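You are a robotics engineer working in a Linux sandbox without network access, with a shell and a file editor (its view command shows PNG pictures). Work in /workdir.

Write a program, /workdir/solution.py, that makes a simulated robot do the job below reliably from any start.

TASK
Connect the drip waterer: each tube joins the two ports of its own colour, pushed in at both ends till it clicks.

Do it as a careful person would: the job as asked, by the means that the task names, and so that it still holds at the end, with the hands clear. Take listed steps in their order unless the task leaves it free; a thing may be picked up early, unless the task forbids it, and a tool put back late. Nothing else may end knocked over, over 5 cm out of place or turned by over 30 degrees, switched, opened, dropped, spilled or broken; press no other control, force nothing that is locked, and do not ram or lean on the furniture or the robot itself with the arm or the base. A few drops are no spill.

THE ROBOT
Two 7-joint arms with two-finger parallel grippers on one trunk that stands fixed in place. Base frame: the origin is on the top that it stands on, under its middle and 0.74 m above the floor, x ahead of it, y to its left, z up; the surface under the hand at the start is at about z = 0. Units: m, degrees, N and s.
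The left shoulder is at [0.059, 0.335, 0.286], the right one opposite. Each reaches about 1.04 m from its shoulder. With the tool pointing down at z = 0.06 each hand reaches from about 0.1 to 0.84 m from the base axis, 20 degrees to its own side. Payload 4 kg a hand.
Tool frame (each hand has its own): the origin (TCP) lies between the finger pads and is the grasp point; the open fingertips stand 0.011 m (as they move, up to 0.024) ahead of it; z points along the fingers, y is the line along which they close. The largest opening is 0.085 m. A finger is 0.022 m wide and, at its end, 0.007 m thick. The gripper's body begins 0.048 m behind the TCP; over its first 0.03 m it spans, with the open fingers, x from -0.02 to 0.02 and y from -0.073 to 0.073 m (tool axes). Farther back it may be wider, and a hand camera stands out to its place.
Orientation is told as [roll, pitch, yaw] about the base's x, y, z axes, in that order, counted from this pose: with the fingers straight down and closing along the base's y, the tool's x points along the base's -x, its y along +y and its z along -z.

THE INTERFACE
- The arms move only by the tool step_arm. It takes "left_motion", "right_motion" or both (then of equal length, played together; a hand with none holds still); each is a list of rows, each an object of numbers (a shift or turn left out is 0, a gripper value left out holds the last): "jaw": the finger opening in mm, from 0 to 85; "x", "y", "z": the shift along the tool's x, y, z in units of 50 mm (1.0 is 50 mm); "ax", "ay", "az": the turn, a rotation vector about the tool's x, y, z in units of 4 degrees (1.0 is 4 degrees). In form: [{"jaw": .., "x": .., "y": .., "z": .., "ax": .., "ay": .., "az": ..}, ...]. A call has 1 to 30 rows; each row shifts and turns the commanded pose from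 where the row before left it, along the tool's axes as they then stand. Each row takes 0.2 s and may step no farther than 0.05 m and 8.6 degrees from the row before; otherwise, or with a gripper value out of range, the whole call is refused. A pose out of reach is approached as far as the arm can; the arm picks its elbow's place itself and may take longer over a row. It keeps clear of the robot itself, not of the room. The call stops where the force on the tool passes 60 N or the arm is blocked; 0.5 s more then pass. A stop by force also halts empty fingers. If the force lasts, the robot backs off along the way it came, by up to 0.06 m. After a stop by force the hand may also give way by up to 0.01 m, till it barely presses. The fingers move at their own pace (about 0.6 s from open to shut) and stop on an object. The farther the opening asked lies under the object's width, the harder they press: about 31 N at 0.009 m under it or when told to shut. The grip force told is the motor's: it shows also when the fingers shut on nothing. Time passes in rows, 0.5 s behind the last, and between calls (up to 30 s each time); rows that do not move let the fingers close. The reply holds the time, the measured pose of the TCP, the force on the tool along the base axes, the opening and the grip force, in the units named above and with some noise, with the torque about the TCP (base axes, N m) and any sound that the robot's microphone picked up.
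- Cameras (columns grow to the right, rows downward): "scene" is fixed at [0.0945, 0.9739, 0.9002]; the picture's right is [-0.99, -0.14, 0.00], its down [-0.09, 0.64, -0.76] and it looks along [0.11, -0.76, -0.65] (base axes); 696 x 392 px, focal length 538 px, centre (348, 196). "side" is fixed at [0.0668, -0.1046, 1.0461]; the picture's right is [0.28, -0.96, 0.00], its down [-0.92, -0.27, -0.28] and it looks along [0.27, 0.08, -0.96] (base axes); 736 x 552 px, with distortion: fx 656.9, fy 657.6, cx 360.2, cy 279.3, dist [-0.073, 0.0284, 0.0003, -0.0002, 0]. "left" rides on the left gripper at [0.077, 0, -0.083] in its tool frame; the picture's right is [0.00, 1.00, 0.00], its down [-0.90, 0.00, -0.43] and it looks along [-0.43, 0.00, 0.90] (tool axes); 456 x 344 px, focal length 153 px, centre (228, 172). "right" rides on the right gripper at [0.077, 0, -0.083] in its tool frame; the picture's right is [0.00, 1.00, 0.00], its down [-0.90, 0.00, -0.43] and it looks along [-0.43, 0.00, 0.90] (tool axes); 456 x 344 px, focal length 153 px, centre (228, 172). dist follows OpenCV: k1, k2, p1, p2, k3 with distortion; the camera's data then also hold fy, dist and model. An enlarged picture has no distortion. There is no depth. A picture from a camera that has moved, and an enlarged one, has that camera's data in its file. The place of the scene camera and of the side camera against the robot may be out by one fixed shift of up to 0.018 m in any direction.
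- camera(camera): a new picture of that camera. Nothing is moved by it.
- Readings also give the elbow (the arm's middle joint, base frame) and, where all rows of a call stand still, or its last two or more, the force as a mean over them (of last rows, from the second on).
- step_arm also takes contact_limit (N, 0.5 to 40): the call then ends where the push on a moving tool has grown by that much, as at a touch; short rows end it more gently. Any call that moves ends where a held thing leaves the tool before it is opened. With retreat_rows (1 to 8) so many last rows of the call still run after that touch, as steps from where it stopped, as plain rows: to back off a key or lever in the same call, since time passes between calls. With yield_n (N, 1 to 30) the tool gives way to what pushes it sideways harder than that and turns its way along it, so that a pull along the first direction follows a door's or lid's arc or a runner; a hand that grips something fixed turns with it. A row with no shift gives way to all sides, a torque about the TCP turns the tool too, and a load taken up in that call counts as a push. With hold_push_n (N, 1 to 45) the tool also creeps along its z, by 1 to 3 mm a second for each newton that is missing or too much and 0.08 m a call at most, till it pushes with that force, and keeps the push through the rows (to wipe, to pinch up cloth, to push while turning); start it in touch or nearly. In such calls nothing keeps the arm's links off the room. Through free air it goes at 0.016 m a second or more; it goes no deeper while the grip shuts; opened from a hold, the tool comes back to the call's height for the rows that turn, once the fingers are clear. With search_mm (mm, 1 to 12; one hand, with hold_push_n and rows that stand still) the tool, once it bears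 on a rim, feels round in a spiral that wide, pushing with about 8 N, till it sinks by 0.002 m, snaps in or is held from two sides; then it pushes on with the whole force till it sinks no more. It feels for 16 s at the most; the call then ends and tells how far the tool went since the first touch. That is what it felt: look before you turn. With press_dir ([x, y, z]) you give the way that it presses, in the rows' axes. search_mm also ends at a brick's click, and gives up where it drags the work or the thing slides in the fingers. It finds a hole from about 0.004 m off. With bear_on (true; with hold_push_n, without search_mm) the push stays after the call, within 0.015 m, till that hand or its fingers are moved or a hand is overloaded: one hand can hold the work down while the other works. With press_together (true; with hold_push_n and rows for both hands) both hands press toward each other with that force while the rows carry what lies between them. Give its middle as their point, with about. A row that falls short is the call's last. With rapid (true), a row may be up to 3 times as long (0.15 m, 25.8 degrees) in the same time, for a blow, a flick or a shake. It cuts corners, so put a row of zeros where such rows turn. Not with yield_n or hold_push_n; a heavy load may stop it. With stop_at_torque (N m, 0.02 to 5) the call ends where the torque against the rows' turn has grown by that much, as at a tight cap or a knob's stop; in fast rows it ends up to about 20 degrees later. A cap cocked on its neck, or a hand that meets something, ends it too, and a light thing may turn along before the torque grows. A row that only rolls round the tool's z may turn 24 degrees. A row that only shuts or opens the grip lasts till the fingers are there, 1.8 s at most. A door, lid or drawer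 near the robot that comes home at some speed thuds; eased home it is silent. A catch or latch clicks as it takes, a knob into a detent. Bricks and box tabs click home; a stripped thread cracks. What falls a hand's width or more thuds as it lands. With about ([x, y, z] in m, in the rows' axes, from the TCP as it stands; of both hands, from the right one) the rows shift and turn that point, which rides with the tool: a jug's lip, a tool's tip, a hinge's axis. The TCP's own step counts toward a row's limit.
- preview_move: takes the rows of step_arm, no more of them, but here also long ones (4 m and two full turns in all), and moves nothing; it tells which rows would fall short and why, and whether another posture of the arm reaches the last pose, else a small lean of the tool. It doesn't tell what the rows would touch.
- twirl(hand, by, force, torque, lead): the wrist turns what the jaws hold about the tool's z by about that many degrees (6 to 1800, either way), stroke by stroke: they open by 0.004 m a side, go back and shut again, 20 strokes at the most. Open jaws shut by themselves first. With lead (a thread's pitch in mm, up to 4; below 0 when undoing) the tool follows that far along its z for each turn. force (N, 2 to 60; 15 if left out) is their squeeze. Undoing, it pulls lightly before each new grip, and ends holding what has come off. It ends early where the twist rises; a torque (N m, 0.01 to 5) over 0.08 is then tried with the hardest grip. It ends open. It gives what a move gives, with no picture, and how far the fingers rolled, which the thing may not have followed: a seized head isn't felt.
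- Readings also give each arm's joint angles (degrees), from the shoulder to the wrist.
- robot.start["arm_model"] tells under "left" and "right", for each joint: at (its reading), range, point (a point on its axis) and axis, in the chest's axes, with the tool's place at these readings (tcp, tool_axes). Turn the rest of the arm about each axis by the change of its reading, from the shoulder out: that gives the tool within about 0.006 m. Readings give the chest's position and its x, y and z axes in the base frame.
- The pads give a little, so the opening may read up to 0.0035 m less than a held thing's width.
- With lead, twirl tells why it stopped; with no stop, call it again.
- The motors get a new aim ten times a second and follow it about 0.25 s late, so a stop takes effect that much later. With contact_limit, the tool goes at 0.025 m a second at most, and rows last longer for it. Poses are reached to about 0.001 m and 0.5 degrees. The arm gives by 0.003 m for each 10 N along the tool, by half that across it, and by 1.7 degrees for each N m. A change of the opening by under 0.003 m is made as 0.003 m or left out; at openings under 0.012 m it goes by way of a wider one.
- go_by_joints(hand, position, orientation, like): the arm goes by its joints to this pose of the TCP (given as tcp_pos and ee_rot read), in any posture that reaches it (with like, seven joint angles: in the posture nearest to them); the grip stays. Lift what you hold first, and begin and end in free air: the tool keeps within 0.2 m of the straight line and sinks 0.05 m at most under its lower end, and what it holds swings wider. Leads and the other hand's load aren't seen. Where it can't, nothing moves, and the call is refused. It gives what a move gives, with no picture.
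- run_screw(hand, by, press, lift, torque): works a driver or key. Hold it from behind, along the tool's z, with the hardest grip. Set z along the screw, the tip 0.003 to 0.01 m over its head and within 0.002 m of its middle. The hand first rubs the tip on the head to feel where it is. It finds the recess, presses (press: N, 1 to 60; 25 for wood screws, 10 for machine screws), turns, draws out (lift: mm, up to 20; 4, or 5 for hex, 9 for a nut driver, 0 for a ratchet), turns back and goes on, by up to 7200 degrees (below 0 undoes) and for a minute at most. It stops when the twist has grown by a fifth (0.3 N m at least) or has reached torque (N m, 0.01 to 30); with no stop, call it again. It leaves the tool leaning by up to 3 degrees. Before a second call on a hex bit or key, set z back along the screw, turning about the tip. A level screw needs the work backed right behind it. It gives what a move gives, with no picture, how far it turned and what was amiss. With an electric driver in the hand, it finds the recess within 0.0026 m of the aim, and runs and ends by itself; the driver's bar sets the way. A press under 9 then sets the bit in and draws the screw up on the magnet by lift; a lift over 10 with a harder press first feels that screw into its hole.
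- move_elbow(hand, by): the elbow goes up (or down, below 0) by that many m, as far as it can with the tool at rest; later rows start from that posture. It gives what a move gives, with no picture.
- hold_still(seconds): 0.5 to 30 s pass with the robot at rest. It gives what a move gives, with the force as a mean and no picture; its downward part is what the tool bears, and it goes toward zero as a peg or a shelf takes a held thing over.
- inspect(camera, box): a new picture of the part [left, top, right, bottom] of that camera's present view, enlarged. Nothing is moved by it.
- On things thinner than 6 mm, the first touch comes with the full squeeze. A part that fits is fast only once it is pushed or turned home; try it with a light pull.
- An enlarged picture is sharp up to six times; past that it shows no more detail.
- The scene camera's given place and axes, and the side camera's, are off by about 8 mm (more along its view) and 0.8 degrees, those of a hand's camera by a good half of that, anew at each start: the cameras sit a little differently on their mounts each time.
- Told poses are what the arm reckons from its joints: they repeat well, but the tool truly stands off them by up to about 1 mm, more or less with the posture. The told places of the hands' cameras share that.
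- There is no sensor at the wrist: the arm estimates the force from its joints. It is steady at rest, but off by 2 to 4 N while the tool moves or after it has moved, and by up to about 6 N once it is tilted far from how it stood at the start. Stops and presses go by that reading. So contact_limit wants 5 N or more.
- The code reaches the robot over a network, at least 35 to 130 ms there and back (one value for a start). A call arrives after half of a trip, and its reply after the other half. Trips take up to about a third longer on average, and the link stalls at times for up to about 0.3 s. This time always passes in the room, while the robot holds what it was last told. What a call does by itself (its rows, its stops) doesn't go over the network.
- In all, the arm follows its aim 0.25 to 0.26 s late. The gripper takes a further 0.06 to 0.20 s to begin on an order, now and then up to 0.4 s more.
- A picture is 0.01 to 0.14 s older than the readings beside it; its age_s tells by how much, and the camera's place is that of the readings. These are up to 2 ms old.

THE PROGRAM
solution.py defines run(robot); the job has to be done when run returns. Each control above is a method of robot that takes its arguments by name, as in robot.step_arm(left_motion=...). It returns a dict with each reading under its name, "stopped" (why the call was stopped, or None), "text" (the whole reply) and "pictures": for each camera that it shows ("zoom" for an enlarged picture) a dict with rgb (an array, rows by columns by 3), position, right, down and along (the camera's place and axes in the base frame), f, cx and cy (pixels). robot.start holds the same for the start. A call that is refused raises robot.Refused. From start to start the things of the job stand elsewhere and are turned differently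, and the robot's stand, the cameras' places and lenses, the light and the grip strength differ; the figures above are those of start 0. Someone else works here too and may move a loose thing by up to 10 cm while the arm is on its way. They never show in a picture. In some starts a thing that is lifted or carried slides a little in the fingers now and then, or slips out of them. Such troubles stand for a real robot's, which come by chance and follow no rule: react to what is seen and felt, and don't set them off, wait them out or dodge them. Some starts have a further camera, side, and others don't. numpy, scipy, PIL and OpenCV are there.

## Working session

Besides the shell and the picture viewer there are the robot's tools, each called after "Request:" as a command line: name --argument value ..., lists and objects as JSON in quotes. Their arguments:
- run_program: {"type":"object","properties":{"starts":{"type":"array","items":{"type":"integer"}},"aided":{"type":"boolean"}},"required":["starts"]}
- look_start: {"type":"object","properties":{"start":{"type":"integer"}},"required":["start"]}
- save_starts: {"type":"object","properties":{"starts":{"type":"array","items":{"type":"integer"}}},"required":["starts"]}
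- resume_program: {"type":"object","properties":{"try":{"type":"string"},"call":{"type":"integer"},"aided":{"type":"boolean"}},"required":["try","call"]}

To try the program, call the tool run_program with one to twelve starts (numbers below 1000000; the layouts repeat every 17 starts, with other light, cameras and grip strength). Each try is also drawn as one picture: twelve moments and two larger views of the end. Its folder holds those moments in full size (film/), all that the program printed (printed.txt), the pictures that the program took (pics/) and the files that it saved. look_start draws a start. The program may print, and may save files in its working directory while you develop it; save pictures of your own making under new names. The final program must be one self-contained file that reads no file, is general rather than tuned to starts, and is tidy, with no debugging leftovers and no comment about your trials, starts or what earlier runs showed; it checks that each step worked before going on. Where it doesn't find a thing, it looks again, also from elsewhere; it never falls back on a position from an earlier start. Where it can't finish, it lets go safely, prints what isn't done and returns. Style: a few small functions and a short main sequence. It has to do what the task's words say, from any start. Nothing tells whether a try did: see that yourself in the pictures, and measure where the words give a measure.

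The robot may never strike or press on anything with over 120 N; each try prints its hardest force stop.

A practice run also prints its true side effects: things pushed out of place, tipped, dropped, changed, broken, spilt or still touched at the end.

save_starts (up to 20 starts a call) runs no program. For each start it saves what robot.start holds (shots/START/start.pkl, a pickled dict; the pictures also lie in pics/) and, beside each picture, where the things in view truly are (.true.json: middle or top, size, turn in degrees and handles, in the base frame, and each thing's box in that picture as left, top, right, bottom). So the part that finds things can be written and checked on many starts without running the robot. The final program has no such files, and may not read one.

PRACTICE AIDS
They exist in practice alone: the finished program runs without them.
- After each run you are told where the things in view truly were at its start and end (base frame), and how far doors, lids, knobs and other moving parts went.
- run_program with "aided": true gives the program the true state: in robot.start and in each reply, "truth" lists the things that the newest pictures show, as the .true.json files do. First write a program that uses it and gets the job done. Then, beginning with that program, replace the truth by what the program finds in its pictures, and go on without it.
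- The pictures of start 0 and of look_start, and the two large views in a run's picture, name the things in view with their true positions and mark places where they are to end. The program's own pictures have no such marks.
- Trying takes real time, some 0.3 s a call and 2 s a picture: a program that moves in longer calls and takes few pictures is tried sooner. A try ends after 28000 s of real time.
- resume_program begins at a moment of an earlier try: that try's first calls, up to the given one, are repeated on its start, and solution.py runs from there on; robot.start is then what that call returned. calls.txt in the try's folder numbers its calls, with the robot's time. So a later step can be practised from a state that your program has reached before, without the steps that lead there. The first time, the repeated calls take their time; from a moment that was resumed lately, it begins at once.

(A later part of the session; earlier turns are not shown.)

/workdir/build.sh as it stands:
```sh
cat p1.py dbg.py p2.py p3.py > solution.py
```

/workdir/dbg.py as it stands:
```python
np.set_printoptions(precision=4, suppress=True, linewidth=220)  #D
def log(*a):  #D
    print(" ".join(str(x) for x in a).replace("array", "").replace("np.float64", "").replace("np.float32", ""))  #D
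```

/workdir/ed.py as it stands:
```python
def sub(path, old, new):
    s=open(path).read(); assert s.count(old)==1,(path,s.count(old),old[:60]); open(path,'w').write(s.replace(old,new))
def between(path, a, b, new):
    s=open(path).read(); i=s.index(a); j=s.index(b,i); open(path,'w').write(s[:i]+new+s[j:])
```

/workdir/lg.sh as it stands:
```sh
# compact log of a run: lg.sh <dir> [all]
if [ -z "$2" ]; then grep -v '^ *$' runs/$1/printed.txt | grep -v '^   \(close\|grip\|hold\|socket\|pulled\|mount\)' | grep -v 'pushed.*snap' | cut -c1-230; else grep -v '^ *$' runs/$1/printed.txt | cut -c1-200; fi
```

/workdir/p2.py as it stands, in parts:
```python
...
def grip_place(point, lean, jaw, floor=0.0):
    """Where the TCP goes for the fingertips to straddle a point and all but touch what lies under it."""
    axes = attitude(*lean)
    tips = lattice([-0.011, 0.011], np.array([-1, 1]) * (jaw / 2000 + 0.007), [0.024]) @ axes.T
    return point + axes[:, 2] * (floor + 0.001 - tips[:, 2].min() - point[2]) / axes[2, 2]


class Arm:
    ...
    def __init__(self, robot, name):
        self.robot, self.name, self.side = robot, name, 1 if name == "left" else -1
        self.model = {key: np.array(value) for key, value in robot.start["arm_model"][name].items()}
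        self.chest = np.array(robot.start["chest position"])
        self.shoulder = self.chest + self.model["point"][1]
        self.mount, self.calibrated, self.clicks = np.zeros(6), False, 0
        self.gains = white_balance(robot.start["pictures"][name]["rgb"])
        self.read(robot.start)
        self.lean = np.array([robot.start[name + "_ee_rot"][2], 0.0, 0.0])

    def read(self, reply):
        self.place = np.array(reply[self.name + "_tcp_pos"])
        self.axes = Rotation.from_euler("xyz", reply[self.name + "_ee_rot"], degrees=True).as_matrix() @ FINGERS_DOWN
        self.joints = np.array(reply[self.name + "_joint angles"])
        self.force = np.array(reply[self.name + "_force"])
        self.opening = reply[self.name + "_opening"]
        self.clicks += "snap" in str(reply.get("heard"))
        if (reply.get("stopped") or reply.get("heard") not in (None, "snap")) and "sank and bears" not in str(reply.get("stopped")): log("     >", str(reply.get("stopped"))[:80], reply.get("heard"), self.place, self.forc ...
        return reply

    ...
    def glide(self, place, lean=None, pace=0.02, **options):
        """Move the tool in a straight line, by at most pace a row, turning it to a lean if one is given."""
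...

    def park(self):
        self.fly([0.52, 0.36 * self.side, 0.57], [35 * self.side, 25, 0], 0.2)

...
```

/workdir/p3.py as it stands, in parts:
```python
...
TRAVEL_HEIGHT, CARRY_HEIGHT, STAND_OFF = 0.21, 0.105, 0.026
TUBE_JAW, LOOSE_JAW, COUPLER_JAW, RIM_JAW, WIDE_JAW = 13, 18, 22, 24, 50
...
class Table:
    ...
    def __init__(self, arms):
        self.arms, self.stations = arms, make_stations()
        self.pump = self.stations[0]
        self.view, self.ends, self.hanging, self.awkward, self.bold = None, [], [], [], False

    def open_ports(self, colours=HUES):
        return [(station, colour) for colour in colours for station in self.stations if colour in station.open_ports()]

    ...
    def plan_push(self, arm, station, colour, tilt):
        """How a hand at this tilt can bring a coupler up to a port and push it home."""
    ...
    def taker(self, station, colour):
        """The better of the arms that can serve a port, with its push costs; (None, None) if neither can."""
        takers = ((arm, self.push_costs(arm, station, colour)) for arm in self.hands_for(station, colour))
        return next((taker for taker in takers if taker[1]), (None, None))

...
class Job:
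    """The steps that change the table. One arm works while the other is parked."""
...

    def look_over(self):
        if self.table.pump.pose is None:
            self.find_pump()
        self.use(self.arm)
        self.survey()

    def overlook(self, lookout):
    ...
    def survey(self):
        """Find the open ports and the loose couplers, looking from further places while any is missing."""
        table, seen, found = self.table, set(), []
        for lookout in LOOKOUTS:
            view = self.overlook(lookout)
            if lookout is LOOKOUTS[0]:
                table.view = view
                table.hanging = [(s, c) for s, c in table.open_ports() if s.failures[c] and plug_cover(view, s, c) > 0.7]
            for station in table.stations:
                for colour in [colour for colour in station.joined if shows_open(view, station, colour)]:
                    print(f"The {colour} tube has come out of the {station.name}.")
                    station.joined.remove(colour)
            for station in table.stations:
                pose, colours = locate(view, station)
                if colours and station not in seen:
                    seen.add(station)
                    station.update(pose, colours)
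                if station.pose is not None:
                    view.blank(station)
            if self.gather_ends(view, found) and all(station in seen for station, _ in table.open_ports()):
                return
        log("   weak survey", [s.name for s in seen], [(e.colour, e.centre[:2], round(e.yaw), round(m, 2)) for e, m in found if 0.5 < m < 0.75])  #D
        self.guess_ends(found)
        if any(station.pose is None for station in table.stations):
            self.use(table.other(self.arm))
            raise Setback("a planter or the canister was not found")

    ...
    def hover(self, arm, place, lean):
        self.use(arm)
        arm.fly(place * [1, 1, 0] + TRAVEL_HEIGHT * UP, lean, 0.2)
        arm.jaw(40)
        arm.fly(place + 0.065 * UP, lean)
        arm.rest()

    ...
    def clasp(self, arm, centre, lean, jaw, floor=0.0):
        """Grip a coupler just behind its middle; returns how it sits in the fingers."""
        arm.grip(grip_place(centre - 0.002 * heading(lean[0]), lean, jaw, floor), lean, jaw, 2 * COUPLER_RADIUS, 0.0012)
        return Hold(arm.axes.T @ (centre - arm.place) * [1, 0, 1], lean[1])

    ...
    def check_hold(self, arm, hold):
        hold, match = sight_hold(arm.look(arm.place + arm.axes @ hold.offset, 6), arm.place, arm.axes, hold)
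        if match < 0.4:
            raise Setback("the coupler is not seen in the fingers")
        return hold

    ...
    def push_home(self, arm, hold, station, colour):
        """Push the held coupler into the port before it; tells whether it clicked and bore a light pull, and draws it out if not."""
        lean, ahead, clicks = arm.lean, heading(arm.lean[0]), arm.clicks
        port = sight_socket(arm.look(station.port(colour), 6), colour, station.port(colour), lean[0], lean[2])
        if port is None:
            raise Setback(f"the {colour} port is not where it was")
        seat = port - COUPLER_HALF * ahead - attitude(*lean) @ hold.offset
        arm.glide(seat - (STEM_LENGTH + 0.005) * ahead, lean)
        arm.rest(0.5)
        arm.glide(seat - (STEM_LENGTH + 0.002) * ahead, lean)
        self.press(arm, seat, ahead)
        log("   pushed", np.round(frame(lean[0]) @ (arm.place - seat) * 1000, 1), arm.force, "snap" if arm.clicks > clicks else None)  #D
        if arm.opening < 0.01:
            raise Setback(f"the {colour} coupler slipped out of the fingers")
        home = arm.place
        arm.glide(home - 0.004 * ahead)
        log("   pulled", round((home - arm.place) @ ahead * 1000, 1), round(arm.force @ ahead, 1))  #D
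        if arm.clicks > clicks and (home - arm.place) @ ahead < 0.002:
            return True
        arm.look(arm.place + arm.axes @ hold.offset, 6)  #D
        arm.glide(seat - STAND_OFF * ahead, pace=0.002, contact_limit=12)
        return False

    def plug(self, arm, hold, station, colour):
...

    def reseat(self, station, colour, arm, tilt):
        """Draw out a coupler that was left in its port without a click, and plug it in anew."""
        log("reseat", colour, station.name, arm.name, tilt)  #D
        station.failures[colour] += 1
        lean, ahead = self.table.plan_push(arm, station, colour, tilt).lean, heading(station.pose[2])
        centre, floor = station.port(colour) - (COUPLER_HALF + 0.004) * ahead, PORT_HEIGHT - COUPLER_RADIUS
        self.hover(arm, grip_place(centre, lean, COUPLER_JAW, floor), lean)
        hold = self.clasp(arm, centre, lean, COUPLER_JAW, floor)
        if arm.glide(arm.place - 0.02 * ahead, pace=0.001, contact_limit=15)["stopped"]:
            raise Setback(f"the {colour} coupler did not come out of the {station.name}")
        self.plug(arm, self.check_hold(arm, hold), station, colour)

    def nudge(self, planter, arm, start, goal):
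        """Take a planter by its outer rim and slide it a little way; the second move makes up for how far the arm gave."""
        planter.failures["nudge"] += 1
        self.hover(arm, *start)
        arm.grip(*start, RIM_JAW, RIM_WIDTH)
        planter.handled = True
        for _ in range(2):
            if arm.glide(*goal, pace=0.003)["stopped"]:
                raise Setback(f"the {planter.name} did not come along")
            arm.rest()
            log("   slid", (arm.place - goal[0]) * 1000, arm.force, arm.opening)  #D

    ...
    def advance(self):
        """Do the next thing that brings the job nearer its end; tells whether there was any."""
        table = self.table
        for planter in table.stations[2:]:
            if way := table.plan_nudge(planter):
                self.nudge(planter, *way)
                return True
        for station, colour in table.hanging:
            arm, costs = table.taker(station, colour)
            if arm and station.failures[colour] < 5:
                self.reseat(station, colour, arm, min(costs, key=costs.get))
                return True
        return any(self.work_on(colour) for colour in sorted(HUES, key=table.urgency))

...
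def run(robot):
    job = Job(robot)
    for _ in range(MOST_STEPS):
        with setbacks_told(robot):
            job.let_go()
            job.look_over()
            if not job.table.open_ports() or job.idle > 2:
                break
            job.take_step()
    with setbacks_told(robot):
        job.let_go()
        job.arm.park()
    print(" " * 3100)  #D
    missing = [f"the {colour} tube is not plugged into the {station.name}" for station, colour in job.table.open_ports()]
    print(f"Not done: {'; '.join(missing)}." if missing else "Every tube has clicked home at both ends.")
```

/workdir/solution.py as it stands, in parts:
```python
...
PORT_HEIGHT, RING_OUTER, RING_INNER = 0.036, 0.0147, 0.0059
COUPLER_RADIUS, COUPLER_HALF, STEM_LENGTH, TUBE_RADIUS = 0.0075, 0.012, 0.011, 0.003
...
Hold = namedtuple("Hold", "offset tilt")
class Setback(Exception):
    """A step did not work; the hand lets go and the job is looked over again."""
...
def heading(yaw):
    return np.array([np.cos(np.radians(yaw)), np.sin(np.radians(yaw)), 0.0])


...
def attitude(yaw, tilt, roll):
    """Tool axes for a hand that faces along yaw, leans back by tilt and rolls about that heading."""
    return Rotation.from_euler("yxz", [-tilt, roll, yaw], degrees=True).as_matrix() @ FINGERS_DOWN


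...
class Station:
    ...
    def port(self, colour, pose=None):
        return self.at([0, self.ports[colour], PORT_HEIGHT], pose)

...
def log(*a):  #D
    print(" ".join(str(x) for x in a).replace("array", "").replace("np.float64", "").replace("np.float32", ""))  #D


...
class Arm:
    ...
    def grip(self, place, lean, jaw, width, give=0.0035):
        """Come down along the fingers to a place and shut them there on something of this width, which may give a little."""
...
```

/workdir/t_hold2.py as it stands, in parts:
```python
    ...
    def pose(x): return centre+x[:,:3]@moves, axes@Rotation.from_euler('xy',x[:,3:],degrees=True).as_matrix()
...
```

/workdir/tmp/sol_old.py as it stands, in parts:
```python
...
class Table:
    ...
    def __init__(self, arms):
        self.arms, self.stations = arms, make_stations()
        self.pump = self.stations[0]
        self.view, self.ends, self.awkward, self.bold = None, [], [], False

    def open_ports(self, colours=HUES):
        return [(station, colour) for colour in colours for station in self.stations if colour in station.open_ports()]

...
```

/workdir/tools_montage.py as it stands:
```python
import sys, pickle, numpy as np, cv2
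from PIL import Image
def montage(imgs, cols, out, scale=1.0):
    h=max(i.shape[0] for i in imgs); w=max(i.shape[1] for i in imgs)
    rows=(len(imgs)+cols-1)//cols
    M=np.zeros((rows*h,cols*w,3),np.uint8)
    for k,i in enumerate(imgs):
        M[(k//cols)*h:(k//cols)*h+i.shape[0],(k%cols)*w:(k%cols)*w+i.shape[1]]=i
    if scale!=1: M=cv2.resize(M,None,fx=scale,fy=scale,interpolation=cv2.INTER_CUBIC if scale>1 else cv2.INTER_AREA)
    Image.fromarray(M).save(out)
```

```bash
cd /workdir; cat > e1_tmp.py <<'EOF'
from ed import *
sub('p2.py','self.mount, self.calibrated, self.clicks = np.zeros(6), False, 0','self.mount, self.calibrated, self.clicks, self.popped = np.zeros(6), False, 0, False')
sub('p2.py','''        self.clicks += "snap" in str(reply.get("heard"))
''','''        self.clicks += "snap" in str(reply.get("heard"))
        self.popped |= "pop" in str(reply.get("heard"))
''')
sub('p2.py','''    def park(self):''','''    def draw_out(self, place):
        """Draw a held coupler out of its port; the pop of its latch is then no cause for doubt."""
        popped, reply = self.popped, self.glide(place, pace=0.001, contact_limit=15)
        self.popped = popped
        return reply

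    def park(self):''')
sub('p3.py','''        self.view, self.ends, self.hanging, self.awkward, self.bold = None, [], [], [], False
''','''        self.view, self.ends, self.awkward, self.bold = None, [], [], False
        # Couplers left in a port without a click, and those of which one was heard to pop loose, as (station, colour).
        self.hanging, self.doubtful = [], []
''')
sub('p3.py','''    def look_over(self):
        if self.table.pump.pose is None:
''','''    def look_over(self):
        if self.arm.popped:
            self.table.doubtful = [(station, colour) for station in self.table.stations for colour in sorted(station.joined)]
            self.arm.popped = False
        if self.table.pump.pose is None:
''')
sub('p3.py','''                    station.joined.remove(colour)
''','''                    station.joined.remove(colour)
                    table.doubtful.clear()
''')
sub('p3.py','''        arm.glide(seat - STAND_OFF * ahead, pace=0.002, contact_limit=12)
''','''        arm.draw_out(seat - STAND_OFF * ahead)
''')
between('p3.py','    def reseat(','    def nudge(','''    def reseat(self, station, colour, arm, tilt):
        """Draw out a coupler that may not be latched, and plug it in anew. If a doubtful one comes without a pop, it was the loose one."""
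        log("reseat", colour, station.name, arm.name, tilt)  #D
        table, ahead = self.table, heading(station.pose[2])
        station.failures[colour] += 1
        lean = table.plan_push(arm, station, colour, tilt).lean
        centre, floor = station.port(colour) - (COUPLER_HALF + 0.004) * ahead, PORT_HEIGHT - COUPLER_RADIUS
        self.hover(arm, grip_place(centre, lean, COUPLER_JAW, floor), lean)
        hold = self.clasp(arm, centre, lean, COUPLER_JAW, floor)
        reply = arm.draw_out(arm.place - 0.02 * ahead)
        if colour in station.joined:
            station.joined.remove(colour)
            table.doubtful = [plug for plug in table.doubtful if plug != (station, colour) and "pop" in str(reply.get("heard"))]
        if reply["stopped"]:
            raise Setback(f"the {colour} coupler did not come out of the {station.name}")
        self.plug(arm, self.check_hold(arm, hold), station, colour)

''')
sub('p3.py','for station, colour in table.hanging:','for station, colour in table.hanging + table.doubtful:')
sub('p3.py','if not job.table.open_ports() or job.idle > 2:','if not (job.table.open_ports() or job.table.doubtful) or job.idle > 2:')
sub('p3.py','''    print(f"Not done''','''    missing += [f"the {colour} tube may be loose in the {station.name}" for station, colour in job.table.doubtful]
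    print(f"Not done''')
EOF
python e1_tmp.py; rm e1_tmp.py; sh build.sh
cat > tmp/sabotage.py <<'EOF'

_advance = Job.advance
def advance(self):
    table = self.table
    plugs = [(s, c) for s in table.stations for c in sorted(s.joined)]
    if len(plugs) >= 5 and not hasattr(self, "spoilt"):
        self.spoilt = True
        station, colour = plugs[-2]
        arm, costs = table.taker(station, colour)
        lean, ahead = table.plan_push(arm, station, colour, min(costs, key=costs.get)).lean, heading(station.pose[2])
        centre, floor = station.port(colour) - (COUPLER_HALF + 0.004) * ahead, PORT_HEIGHT - COUPLER_RADIUS
        self.hover(arm, grip_place(centre, lean, COUPLER_JAW, floor), lean)
        self.clasp(arm, centre, lean, COUPLER_JAW, floor)
        home = arm.place
        for k in range(3, 14):
            arm.glide(home - 0.001 * k * ahead)
            log("SABOTAGE", station.name, colour, k, round((home - arm.place) @ ahead * 1000, 1), round(arm.force @ ahead, 1), arm.popped)
            if arm.popped:
                break
        arm.glide(home - 0.004 * ahead)
        return True
    return _advance(self)
Job.advance = advance
EOF
cat tmp/sabotage.py >> solution.py; python -c "exec(open('solution.py').read())"
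```

```text
(no output)
```

Request:
run_program --starts '[132,135]'

```text
start 132: the program ran to its end; ended at 1004 s after 704 calls; force stops 0; side effects: none; picture: runs/037_start132/film.png
truly, at the start (base frame, m): red tube middle [0.265, 0.091, 0.003]; red coupler middle [0.278, 0.37, 0.007], turned -5.0 degrees; red coupler middle [0.253, -0.188, 0.007], turned -5.0 degrees; blue tube middle [0.345, 0.008, 0.003]; blue coupler middle [0.347, 0.257, 0.007], turned -2.0 degrees; blue coupler middle [0.314, -0.239, 0.007], turned -20.0 degrees; green tube middle [0.297, -0.145, 0.004]; green coupler middle [0.317, 0.038, 0.007], turned -4.0 degrees; green coupler middle [0.279, -0.328, 0.007], turned -5.0 degrees; yellow tube middle [0.377, -0.231, 0.004]; yellow coupler middle [0.431, -0.086, 0.007], turned -22.0 degrees; yellow coupler middle [0.323, -0.376, 0.007], turned -22.0 degrees; white tube middle [0.384, 0.168, 0.004]; white coupler middle [0.398, 0.312, 0.007], turned -7.0 degrees; white coupler middle [0.369, 0.024, 0.007], turned -7.0 degrees; water canister middle [0.572, 0.139, 0.083], turned -89.0 degrees
truly, at the end (base frame, m): red tube middle [0.403, 0.145, 0.019]; red coupler middle [0.546, 0.34, 0.036], turned -69.0 degrees; red coupler middle [0.469, -0.055, 0.036], turned -89.0 degrees; blue tube middle [0.405, 0.127, 0.015]; blue coupler middle [0.559, 0.262, 0.036], turned 105.0 degrees; blue coupler middle [0.469, -0.015, 0.036], turned 89.0 degrees; green tube middle [0.373, -0.209, 0.025]; green coupler middle [0.469, -0.095, 0.036], turned -86.0 degrees; green coupler middle [0.435, -0.328, 0.036], turned -92.0 degrees; yellow tube middle [0.377, -0.19, 0.021]; yellow coupler middle [0.469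, -0.135, 0.036], turned -166.0 degrees; yellow coupler middle [0.443, -0.248, 0.036], turned -94.0 degrees; white tube middle [0.385, 0.072, 0.024]; white coupler middle [0.447, 0.136, 0.036], turned -96.0 degrees; white coupler middle [0.469, 0.025, 0.036], turned 90.0 degrees
                                                                                                                                                                                                                                                                                                                                                                                                                                                                                                                                                                                                                                                                                                                                                                                                                                                                                                                                                                                                                                                                                                                                                                                                                                                                                                                                                                                                                                                                                                                                                                                                                                                                                                                                                                                                                                                                                                                                                                                                                                                                                                                                                                                                        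                                                                                                                                                                                                                                                                                                                                                 
Every tube has clicked home at both ends.

start 135: the program ran to its end; ended at 872 s after 591 calls; force stops 0; side effects: none; picture: runs/037_start135/film.png
truly, at the start (base frame, m): red tube middle [0.241, 0.073, 0.003]; red coupler middle [0.268, 0.351, 0.007], turned -8.0 degrees; red coupler middle [0.194, -0.202, 0.007], turned -8.0 degrees; blue tube middle [0.239, -0.018, 0.006]; blue coupler middle [0.213, 0.23, 0.007], turned 110.0 degrees; blue coupler middle [0.272, -0.264, 0.007], turned 4.0 degrees; green tube middle [0.369, -0.248, 0.004]; green coupler middle [0.333, -0.067, 0.007], turned 10.0 degrees; green coupler middle [0.405, -0.429, 0.007], turned 10.0 degrees; yellow tube middle [0.439, -0.145, 0.004]; yellow coupler middle [0.451, 0.009, 0.007], turned -6.0 degrees; yellow coupler middle [0.426, -0.299, 0.007], turned -6.0 degrees; white tube middle [0.241, 0.11, 0.006]; white coupler middle [0.309, 0.236, 0.007], turned 131.0 degrees; white coupler middle [0.177, -0.018, 0.007], turned -23.0 degrees; silver dragon planter middle [0.657, -0.166, 0.077], turned -83.0 degrees
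truly, at the end (base frame, m): red tube middle [0.417, 0.156, 0.014]; red coupler middle [0.553, 0.363, 0.036], turned -81.0 degrees; red coupler middle [0.469, -0.055, 0.036], turned 47.0 degrees; blue tube middle [0.414, 0.131, 0.028]; blue coupler middle [0.567, 0.284, 0.036], turned 100.0 degrees; blue coupler middle [0.469, -0.015, 0.036], turned 22.0 degrees; green tube middle [0.467, -0.214, 0.028]; green coupler middle [0.469, -0.095, 0.036], turned 164.0 degrees; green coupler middle [0.604, -0.274, 0.036], turned -60.0 degrees; yellow tube middle [0.456, -0.206, 0.021]; yellow coupler middle [0.469, -0.135, 0.036], turned -85.0 degrees; yellow coupler middle [0.568, -0.202, 0.036], turned -62.0 degrees; white tube middle [0.379, 0.08, 0.025]; white coupler middle [0.43, 0.15, 0.036], turned -99.0 degrees; white coupler middle [0.469, 0.025, 0.036], turned 80.0 degrees
                                                                                                                                                                                                                                                                                                                                                                                                                                                                                                                                                                                                                                                                                                                                                                                                                                                                                                                                                                                                                                                                                                                                                                                                                                                                                                                                                                                                                                                                                                                                                                 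                                                                                                                                                                                                                                                                                                                                                                                                                                                                                                                                                                                                                                                                                                                                                                                                                                                                                                                                                                                        
Every tube has clicked home at both ends.
```

```bash
cd /workdir; for s in 132 135; do echo == $s; sh lg.sh 037_start$s | grep -v '^   \(in\|full\) ' | cut -c1-190; done
```

```text
== 132
   canister at [0.456  0.1369 1.7226] was None 
   left planter at [0.5611 0.3041 9.4933] was None 
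   right planter at [ 0.4499 -0.2883 -5.1903] was None 
connect white [0.3963 0.3117] to canister left [86. 28.  0.]
connect white [ 0.3704 -0.0265] to pump right [-67.  22.   0.]
connect yellow [ 0.3226 -0.3737] to right planter right [-110.   22.    0.]
connect yellow [ 0.4343 -0.0654] to pump left [26. 22.  0.]
connect blue [0.345  0.2556] to left planter left [91. 28.  0.]
   route 3 0.02
     fly left [  0.5327   0.268    0.21     9.4933  28.6182 -16.    ] strain 2.70 [-14.  14. -20. 121. -10.  15. 172.]
SABOTAGE left planter blue 3 0.1 3.2 False
SABOTAGE left planter blue 4 3.1 6.7 False
     > None pop [0.5366 0.2622 0.057 ] [-0.5 -1.9  1.1] 414.6
SABOTAGE left planter blue 5 9.0 -0.8 True
reseat white pump right 22
     > None pop [0.43   0.0181 0.0599] [-0.7  0.4 -1. ] 463.6
reseat yellow pump left 22
     > None pop [ 0.4322 -0.1351  0.0556] [1.5 0.  1.4] 528.1
reseat white canister left 28
     > None pop [0.4081 0.1324 0.0576] [2.  1.9 0. ] 580.7
reseat blue left planter left 10
   no plan for blue [ 0.3213 -0.117 ] -90 pump right crowded None
   no plan for blue [ 0.3213 -0.117 ] -90 pump left crowded None
   rest at [ 0.36 -0.1 ] -90 0.08
shift blue [ 0.3213 -0.117 ] -90 right [ 0.3213 -0.117 ] [-90.   0.   0.] 22 0.0051
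connect blue [ 0.36 -0.1 ] to pump right [-90.  16.   0.] regrip
   caged 3.2 -0.9 7 0.88
connect green [ 0.2782 -0.3262] to right planter right [-96.  16.  -8.]
   again 1.8 0.56
connect green [ 0.3049 -0.0351] to pump left [85. 16.  0.]
connect red [0.2754 0.3688] to left planter left [87. 28.  8.]
connect red [ 0.2637 -0.106 ] to pump right [-104.   16.    0.]
Every tube has clicked home at both ends.
== 135
   canister at [ 0.4413  0.1489 -4.4297] was None 
   left planter at [ 0.5805  0.2942 22.6401] was None 
   right planter at [ 0.5931 -0.1734  6.5014] was None 
   nudge options [(23, (1.15)), (19, (0.96)), (15, (0.87)), (11, (0.92)), (7, (0.65)), (3, (0.63)), (-1, (0.67))]
   nudge from [ 0.5805  0.2942 22.6401] to [0.5602 0.3291 2.6401] [23.  7.  0.]
   slid [ 1.8859 -8.926   0.8383] [ -1.6 -13.1   5.2] 0.0133
   slid [ 2.6859 -1.826   0.7383] [  4.6 -15.5   6.2] 0.0121
   left planter at [ 0.571   0.3257 10.1657] was [ 0.5805  0.2942 22.6401] 
   nudge options [(7, (inf)), (11, (inf)), (15, (inf)), (19, (1.33)), (23, (1.0)), (27, (0.96)), (31, (0.98))]
   nudge from [ 0.5931 -0.1734  6.5014] to [ 0.5922 -0.2365 26.5014] [-173.   -7.    0.]
   slid [ 0.4874 13.3841  1.5383] [ 2.  16.2 -0.1] 0.0095
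   slid [1.1874 2.0841 1.1383] [ 1.7 18.8  1.4] 0.0092
   right planter at [ 0.5955 -0.2348 26.1721] was [ 0.5931 -0.1734  6.5014] 
connect yellow [ 0.4263 -0.2991] to right planter right [-96.  16.   0.]
connect yellow [ 0.4423 -0.0228] to pump left [76. 28. -8.]
connect white [0.3101 0.2365] to canister left [68. 28.  0.]
connect white [0.193  0.0126] to pump right [-133.   22.    0.]
connect blue [ 0.2709 -0.2622] to pump right [-99.  28.   0.]
Setback: the fingers shut to 0.0 mm
connect blue [0.2482 0.1851] to left planter left [176.  22.   0.]
   route 3 0.02
connect green [ 0.3341 -0.0693] to pump left [103.  16.   0.]
connect green [ 0.3939 -0.3889] to right planter right [-72.  22.   0.]
connect red [ 0.1942 -0.2012] to pump right [-99.  28.   0.]
connect red [0.2682 0.3436] to left planter left [87. 28.  8.]
Every tube has clicked home at both ends.
```

```bash
cd /workdir; sh lg.sh 037_start135 all | grep -n -B14 -A4 'shut to 0.0' | cut -c1-170; grep -n "" runs/037_start135/calls.txt | sed -n 325,365p | cut -c1-150 | head -50; ls runs/037_start135/film
```

```text
55-   full [ 1.4  0.2 -0.2] [-6.4  0.7 -2.8]
56-   pushed [ 1.3  0.1 -0.4] [-2.5  1.3 -1.3] snap
57-   pulled 0.2 2.9
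58-connect blue [ 0.2709 -0.2622] to pump right [-99.  28.   0.]
59-   close [ 0.8481 -0.2828] -0.3 0.95
60-   grip 0.0148 [ 0.   0.1 -0.3] [ 1.6  0.3 -1.2]
61-   hold [-0.1 -1.1  0.5 -1.2  0.5] 0.78
62-   hold [-0.4 -0.8 -0.2  0.8 -0.4] 0.8
63-   socket [-0.    0.25  0.  ] 0.91 1.0
64-   in [-6.6  0.3  0.3] [-3.5  1.1  1.8] 
65-   full [-0.1 -0.   0.8] [-9.7 -0.4 -2.8]
66-   pushed [-0.3 -0.   0.5] [-4.1  0.8  1.4] snap
67-   pulled 0.2 2.4
68-   grip 0.0 [-0.6 -0.4  0.2] [-3.1 -2.2  1.5]
69:Setback: the fingers shut to 0.0 mm
70-connect blue [0.2482 0.1851] to left planter left [176.  22.   0.]
71-   close [-0.5742 -0.7481] -3.0 0.92
72-   grip 0.0148 [0.4 0.  0.3] [-0.2 -0.6 -0.5]
73-   hold [ 0.1 -1.2 -0.5 -0.7  5. ] 0.73
325:325 498.6 s step_arm
326:326 499.4 s step_arm
327:327 500.1 s step_arm
328:328 501.3 s step_arm
329:329 502.2 s step_arm
330:330 503.4 s step_arm
331:331 505.5 s go_by_joints
332:332 507.5 s go_by_joints
333:333 509.2 s go_by_joints
334:334 510.4 s hold_still
335:335 510.4 s inspect
336:336 510.5 s inspect
337:337 510.6 s inspect
338:338 510.7 s inspect
339:339 510.7 s inspect
340:340 510.8 s inspect
341:341 513.9 s go_by_joints
342:342 515.6 s go_by_joints
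343:343 517.7 s go_by_joints
344:344 519.9 s go_by_joints
345:345 521.7 s go_by_joints
346:346 523.6 s go_by_joints
347:347 524.7 s step_arm
348:348 526.4 s go_by_joints
349:349 527.6 s hold_still
350:350 528.9 s step_arm
351:351 532.1 s step_arm
352:352 533.1 s hold_still
353:353 534.6 s step_arm
354:354 535.7 s hold_still
355:355 537.0 s step_arm
356:356 538.2 s step_arm
357:357 538.9 s step_arm
358:358 540.1 s step_arm
359:359 541.8 s go_by_joints
360:360 543.6 s go_by_joints
361:361 545.1 s go_by_joints
362:362 546.3 s hold_still
363:363 546.3 s inspect
364:364 546.4 s inspect
365:365 546.5 s inspect
00_0s.png
01_36s.png
02_75s.png
03_119s.png
04_158s.png
05_220s.png
06_274s.png
07_379s.png
08_472s.png
09_649s.png
10_760s.png
11_872s.png
```

```bash
cd /workdir; sh build.sh; cat >> solution.py <<'EOF'

def run(robot):
    s = robot.start
    print({k: s[k] for k in s if k.startswith("left_") and "joint" not in k})
    robot.inspect(camera="left", box=[152, 130, 304, 244])
    r = robot.step_arm(left_motion=[{"jaw": 0}, {}])
    print(r["text"][:600])
    robot.inspect(camera="left", box=[152, 130, 304, 244])
    print(" " * 3100)
EOF
```

```text
(no output)
```

Request:
resume_program --try "037_start135" --call 354

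```text
start 135: the program ran to its end; ended at 537 s after 3 calls; force stops 0; side effects: dw tube white a is still touched; picture: runs/038_start135/film.png
truly, at the start (base frame, m): red tube middle [0.241, 0.073, 0.003]; red coupler middle [0.268, 0.351, 0.007], turned -8.0 degrees; red coupler middle [0.194, -0.202, 0.007], turned -8.0 degrees; blue tube middle [0.239, -0.018, 0.006]; blue coupler middle [0.213, 0.23, 0.007], turned 110.0 degrees; blue coupler middle [0.272, -0.264, 0.007], turned 4.0 degrees; green tube middle [0.369, -0.248, 0.004]; green coupler middle [0.333, -0.067, 0.007], turned 10.0 degrees; green coupler middle [0.405, -0.429, 0.007], turned 10.0 degrees; yellow tube middle [0.439, -0.145, 0.004]; yellow coupler middle [0.451, 0.009, 0.007], turned -6.0 degrees; yellow coupler middle [0.426, -0.299, 0.007], turned -6.0 degrees; white tube middle [0.241, 0.11, 0.006]; white coupler middle [0.309, 0.236, 0.007], turned 131.0 degrees; white coupler middle [0.177, -0.018, 0.007], turned -23.0 degrees; silver dragon planter middle [0.657, -0.166, 0.077], turned -83.0 degrees
truly, at the end (base frame, m): red tube middle [0.243, 0.073, 0.003]; red coupler middle [0.268, 0.35, 0.007], turned -7.0 degrees; red coupler middle [0.194, -0.202, 0.007], turned -13.0 degrees; blue tube middle [0.354, 0.052, 0.018]; blue coupler middle [0.246, 0.184, 0.008], turned -101.0 degrees; blue coupler middle [0.469, -0.015, 0.036], turned 19.0 degrees; green tube middle [0.369, -0.248, 0.004]; green coupler middle [0.333, -0.067, 0.007], turned 33.0 degrees; green coupler middle [0.405, -0.429, 0.007], turned 10.0 degrees; yellow tube middle [0.455, -0.206, 0.024]; yellow coupler middle [0.469, -0.135, 0.036], turned -84.0 degrees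; yellow coupler middle [0.568, -0.202, 0.036], turned -63.0 degrees; white tube middle [0.38, 0.08, 0.021]; white coupler middle [0.43, 0.15, 0.035], turned -102.0 degrees; white coupler middle [0.469, 0.025, 0.036], turned 79.0 degrees; water canister middle [0.555, 0.14, 0.083], turned -94.0 degrees
```

```bash
cd /workdir; grep -v '^ *$' runs/038_start135/printed.txt | cut -c1-700; ls runs/038_start135/pics; python - <<'EOF'
import glob
from tools_montage import *
L=[np.array(Image.open(f).convert('RGB')) for f in sorted(glob.glob('runs/038_start135/pics/*_zoom.png'))[-2:]]
montage(L,2,'tmp/a.png',1.3)
EOF
```

```text
{'left_tcp_pos': [0.4073, 0.1399, 0.061], 'left_ee_rot': [26.8, -25.5, -16.8], 'left_force': [0.4, -1.2, 0.7], 'left_mean force': [0.36, -1.14, 0.65], 'left_torque': [0.07, 0.27, 0.07], 'left_opening': 0.0219, 'left_grasp_force': 0.0, 'left_elbow': [0.245, 0.1359, 0.61]}
time: 537.3
left_tcp_pos: [0.4067, 0.1394, 0.0615]
left_ee_rot: [27.1, -25.0, -17.0]
left_force: [-3.1, -2.2, 1.6]
left_mean force: [-2.51, -1.73, 1.38]
left_torque: [0.18, 0.14, 0.1]
left_opening: 0.0
left_grasp_force: 13.0
left_joint angles: [47.5, 39.8, -11.9, 124.8, 73.9, 46.1, 66.7]
left_elbow: [0.245, 0.1359, 0.61]
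right_tcp_pos: [0.5202, -0.36, 0.5695]
right_ee_rot: [0.0, -25.1, -34.8]
right_force: [0.5, 1.1, 1.0]
right_mean force: [0.46, 1.02, 1.06]
right_torque: [-0.15, 0.29, -0.08]
right_opening: 0.0219
right_grasp_force: 0.1
right_joint angles: [-3.7, 11.6, -16.1, 50.0, 21.4, 100.0,
398_zoom.json
398_zoom.png
400_zoom.json
400_zoom.png
```

View /workdir/tmp/a.png

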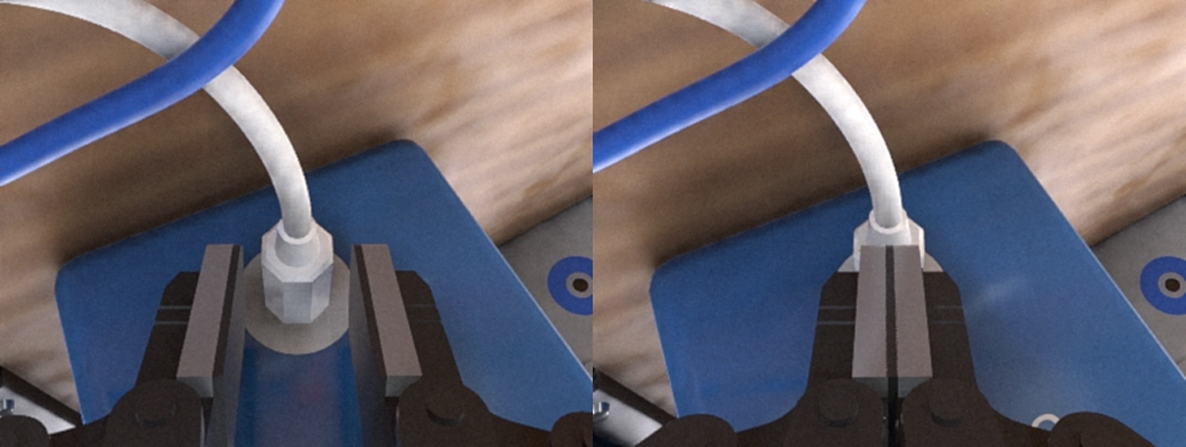

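```bash
cd /workdir; cat > e1_tmp.py <<'EOF'
from ed import *
sub('p3.py','''        centre, floor = station.port(colour) - (COUPLER_HALF + 0.004) * ahead, PORT_HEIGHT - COUPLER_RADIUS
        self.hover(arm, grip_place(centre, lean, COUPLER_JAW, floor), lean)
        hold = self.clasp(arm, centre, lean, COUPLER_JAW, floor)
''','''        hold = Hold(np.array([0, 0, 0.02]), tilt)
        place = station.port(colour) - (COUPLER_HALF + 0.005) * ahead - attitude(*lean) @ hold.offset
        self.hover(arm, place, lean)
        arm.grip(place, lean, COUPLER_JAW, 2 * COUPLER_RADIUS)
''')
sub('tmp/sabotage.py','''        centre, floor = station.port(colour) - (COUPLER_HALF + 0.004) * ahead, PORT_HEIGHT - COUPLER_RADIUS
        self.hover(arm, grip_place(centre, lean, COUPLER_JAW, floor), lean)
        self.clasp(arm, centre, lean, COUPLER_JAW, floor)
''','''        place = station.port(colour) - (COUPLER_HALF + 0.005) * ahead - attitude(*lean) @ [0, 0, 0.02]
        self.hover(arm, place, lean)
        arm.grip(place, lean, COUPLER_JAW, 2 * COUPLER_RADIUS)
''')
sub('tmp/sabotage.py','len(plugs) >= 5','len(plugs) >= 9')
sub('tmp/sabotage.py','plugs[-2]','plugs[-1]')
EOF
python e1_tmp.py; rm e1_tmp.py; sh build.sh; cat tmp/sabotage.py >> solution.py; python -c "exec(open('solution.py').read())"
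```

```text
(no output)
```

Request:
run_program --starts '[135,126,131,133]'

```text
start 135: the program ran to its end; ended at 1470 s after 1025 calls; force stops 0; side effects: none; picture: runs/039_start135/film.png
truly, at the start (base frame, m): red tube middle [0.241, 0.073, 0.003]; red coupler middle [0.268, 0.351, 0.007], turned -8.0 degrees; red coupler middle [0.194, -0.202, 0.007], turned -8.0 degrees; blue tube middle [0.239, -0.018, 0.006]; blue coupler middle [0.213, 0.23, 0.007], turned 110.0 degrees; blue coupler middle [0.272, -0.264, 0.007], turned 4.0 degrees; green tube middle [0.369, -0.248, 0.004]; green coupler middle [0.333, -0.067, 0.007], turned 10.0 degrees; green coupler middle [0.405, -0.429, 0.007], turned 10.0 degrees; yellow tube middle [0.439, -0.145, 0.004]; yellow coupler middle [0.451, 0.009, 0.007], turned -6.0 degrees; yellow coupler middle [0.426, -0.299, 0.007], turned -6.0 degrees; white tube middle [0.241, 0.11, 0.006]; white coupler middle [0.309, 0.236, 0.007], turned 131.0 degrees; white coupler middle [0.177, -0.018, 0.007], turned -23.0 degrees; silver dragon planter middle [0.657, -0.166, 0.077], turned -83.0 degrees
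truly, at the end (base frame, m): red tube middle [0.421, 0.157, 0.014]; red coupler middle [0.557, 0.365, 0.036], turned -78.0 degrees; red coupler middle [0.469, -0.055, 0.036], turned -69.0 degrees; blue tube middle [0.417, 0.132, 0.03]; blue coupler middle [0.571, 0.286, 0.036], turned 100.0 degrees; blue coupler middle [0.469, -0.015, 0.036], turned 44.0 degrees; green tube middle [0.467, -0.216, 0.026]; green coupler middle [0.469, -0.095, 0.036], turned -59.0 degrees; green coupler middle [0.603, -0.274, 0.036], turned -64.0 degrees; yellow tube middle [0.456, -0.205, 0.019]; yellow coupler middle [0.469, -0.135, 0.036], turned -103.0 degrees; yellow coupler middle [0.567, -0.202, 0.036], turned -63.0 degrees; white tube middle [0.379, 0.078, 0.027]; white coupler middle [0.43, 0.149, 0.036], turned -92.0 degrees; white coupler middle [0.469, 0.025, 0.036], turned 85.0 degrees
                                                                                                                                                                                                                                                                                                                                                                                                                                                                                                                                                                                                                                                                                                                                                                                                                                                                                                                                                                                                                                                                                                                                                                                                                                                                                                                                                                                                                                                                                                                                                              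                                                                                                                                                                                                                                                                                                                                                                                                                                                                                                                                                                                                                                                                                                                                                                                                                                                                                                                                                                                           
Every tube has clicked home at both ends.

start 126: the program ran to its end; ended at 1485 s after 1015 calls; force stops 0; side effects: none; picture: runs/039_start126/film.png
truly, at the start (base frame, m): red tube middle [0.19, 0.05, 0.003]; red coupler middle [0.142, 0.326, 0.007], turned 8.0 degrees; red coupler middle [0.238, -0.225, 0.007], turned 8.0 degrees; blue tube middle [0.366, 0.148, 0.003]; blue coupler middle [0.424, 0.391, 0.007], turned -15.0 degrees; blue coupler middle [0.308, -0.095, 0.007], turned -16.0 degrees; green tube middle [0.425, -0.081, 0.004]; green coupler middle [0.418, 0.103, 0.007], turned 1.0 degrees; green coupler middle [0.433, -0.265, 0.007], turned 1.0 degrees; yellow tube middle [0.387, -0.214, 0.004]; yellow coupler middle [0.386, -0.059, 0.007], turned -1.0 degrees; yellow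 coupler middle [0.388, -0.368, 0.007], turned -1.0 degrees; white tube middle [0.309, 0.151, 0.004]; white coupler middle [0.313, 0.296, 0.007], turned -3.0 degrees; white coupler middle [0.305, 0.007, 0.007], turned -3.0 degrees; water canister middle [0.57, 0.152, 0.083], turned -88.0 degrees
truly, at the end (base frame, m): red tube middle [0.371, 0.139, 0.018]; red coupler middle [0.48, 0.35, 0.036], turned -77.0 degrees; red coupler middle [0.469, -0.055, 0.036], turned -92.0 degrees; blue tube middle [0.372, 0.129, 0.014]; blue coupler middle [0.496, 0.272, 0.036], turned 107.0 degrees; blue coupler middle [0.469, -0.015, 0.036], turned 42.0 degrees; green tube middle [0.42, -0.202, 0.018]; green coupler middle [0.469, -0.095, 0.036], turned -97.0 degrees; green coupler middle [0.537, -0.282, 0.036], turned -93.0 degrees; yellow tube middle [0.436, -0.19, 0.019]; yellow coupler middle [0.469, -0.135, 0.036], turned 170.0 degrees; yellow coupler middle [0.546, -0.202, 0.036], turned 80.0 degrees; white tube middle [0.385, 0.076, 0.025]; white coupler middle [0.445, 0.148, 0.036], turned -91.0 degrees; white coupler middle [0.469, 0.025, 0.036], turned 81.0 degrees
                                                                                                                                                                                                                                                                                                                                                                                                                                                                                                                                                                                                                                                                                                                                                                                                                                                                                                                                                                                                                                                                                                                                                                                                                                                         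                                                                                                                                                                                                                                                                                                                                                                                                                                                                                                                                                                                                                                                                                                                                                                                                                                                                                                                                                                                                                                                                                                                                                                                                                                                                                                
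Every tube has clicked home at both ends.

start 131: the program ran to its end; ended at 1651 s after 1149 calls; force stops 0; side effects: none; picture: runs/039_start131/film.png
truly, at the start (base frame, m): red tube middle [0.249, 0.138, 0.004]; red coupler middle [0.246, 0.416, 0.007], turned 4.0 degrees; red coupler middle [0.261, -0.138, 0.007], turned 30.0 degrees; blue tube middle [0.252, -0.029, 0.003]; blue coupler middle [0.287, 0.213, 0.007], turned 1.0 degrees; blue coupler middle [0.215, -0.27, 0.007], turned -2.0 degrees; green tube middle [0.376, -0.071, 0.004]; green coupler middle [0.338, 0.109, 0.007], turned 8.0 degrees; green coupler middle [0.417, -0.251, 0.007], turned 10.0 degrees; yellow tube middle [0.341, -0.188, 0.004]; yellow coupler middle [0.276, -0.05, 0.007], turned 31.0 degrees; yellow coupler middle [0.375, -0.338, 0.007], turned 3.0 degrees; white tube middle [0.373, 0.227, 0.004]; white coupler middle [0.349, 0.37, 0.007], turned 8.0 degrees; white coupler middle [0.396, 0.085, 0.007], turned 8.0 degrees; water canister middle [0.578, 0.129, 0.083], turned -103.0 degrees
truly, at the end (base frame, m): red tube middle [0.381, 0.15, 0.016]; red coupler middle [0.49, 0.36, 0.036], turned 85.0 degrees; red coupler middle [0.469, -0.055, 0.036], turned -76.0 degrees; blue tube middle [0.373, 0.129, 0.015]; blue coupler middle [0.494, 0.28, 0.036], turned 105.0 degrees; blue coupler middle [0.469, -0.015, 0.036], turned 78.0 degrees; green tube middle [0.406, -0.221, 0.026]; green coupler middle [0.47, -0.095, 0.036], turned 90.0 degrees; green coupler middle [0.491, -0.341, 0.036], turned 95.0 degrees; yellow tube middle [0.397, -0.211, 0.034]; yellow coupler middle [0.47, -0.135, 0.036], turned 152.0 degrees; yellow coupler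 middle [0.483, -0.261, 0.036], turned -85.0 degrees; white tube middle [0.392, 0.093, 0.025]; white coupler middle [0.455, 0.158, 0.036], turned -105.0 degrees; white coupler middle [0.469, 0.025, 0.036], turned 90.0 degrees
                                                                                                                                                                                                                                                                                                                                                                                                                                                                                                                                                                                                                                                                                                                                                                                                                                                                                                                                                                                                                                                                                                                                                                                                                                                                                                                                                                                                                                                                                                                                                                                                                                                                                                                                                                                                                                                                                                                                                                                                                                                                                                                                                                                                                                                              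                                                                                                                                                                                                                                                                                           
Every tube has clicked home at both ends.

start 133: the program ran to its end; ended at 1338 s after 940 calls; force stops 0; side effects: none; picture: runs/039_start133/film.png
truly, at the start (base frame, m): red tube middle [0.233, -0.074, 0.003]; red coupler middle [0.228, 0.206, 0.007], turned -1.0 degrees; red coupler middle [0.239, -0.353, 0.007], turned -1.0 degrees; blue tube middle [0.358, 0.051, 0.005]; blue coupler middle [0.307, 0.295, 0.007], turned 4.0 degrees; blue coupler middle [0.435, -0.185, 0.008], turned 116.0 degrees; green tube middle [0.287, -0.077, 0.004]; green coupler middle [0.318, 0.104, 0.007], turned -11.0 degrees; green coupler middle [0.256, -0.259, 0.007], turned -11.0 degrees; yellow tube middle [0.371, -0.204, 0.004]; yellow coupler middle [0.423, -0.059, 0.007], turned -31.0 degrees; yellow coupler middle [0.32, -0.35, 0.007], turned -23.0 degrees; white tube middle [0.434, 0.264, 0.004]; white coupler middle [0.413, 0.407, 0.007], turned 7.0 degrees; white coupler middle [0.454, 0.121, 0.007], turned 7.0 degrees; silver dragon planter middle [0.54, -0.278, 0.077], turned -89.0 degrees
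truly, at the end (base frame, m): red tube middle [0.367, 0.141, 0.018]; red coupler middle [0.474, 0.349, 0.036], turned -82.0 degrees; red coupler middle [0.469, -0.055, 0.036], turned 34.0 degrees; blue tube middle [0.367, 0.118, 0.015]; blue coupler middle [0.488, 0.27, 0.036], turned 104.0 degrees; blue coupler middle [0.469, -0.015, 0.036], turned 89.0 degrees; green tube middle [0.387, -0.212, 0.025]; green coupler middle [0.469, -0.095, 0.036], turned 158.0 degrees; green coupler middle [0.466, -0.32, 0.036], turned -87.0 degrees; yellow tube middle [0.388, -0.194, 0.021]; yellow coupler middle [0.469, -0.135, 0.036], turned 138.0 degrees; yellow coupler middle [0.464, -0.24, 0.036], turned -88.0 degrees; white tube middle [0.398, 0.085, 0.025]; white coupler middle [0.47, 0.156, 0.036], turned -93.0 degrees; white coupler middle [0.469, 0.025, 0.036], turned -8.0 degrees
                                                                                                                                                                                                                                                                                                                                                                                                                                                                                                                                                                                                                                                                                                                                                                                                                                                                                                                                                                                                                                                                                                                                                                                                                                                                                                                                                                                                                                                                                                                                                                  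                                                                                                                                                                                                                                                                                                                                                                                                                                                                                                                                                                                                                                                                                                                                                                                                                                                                                                                                                                                       
Every tube has clicked home at both ends.
```

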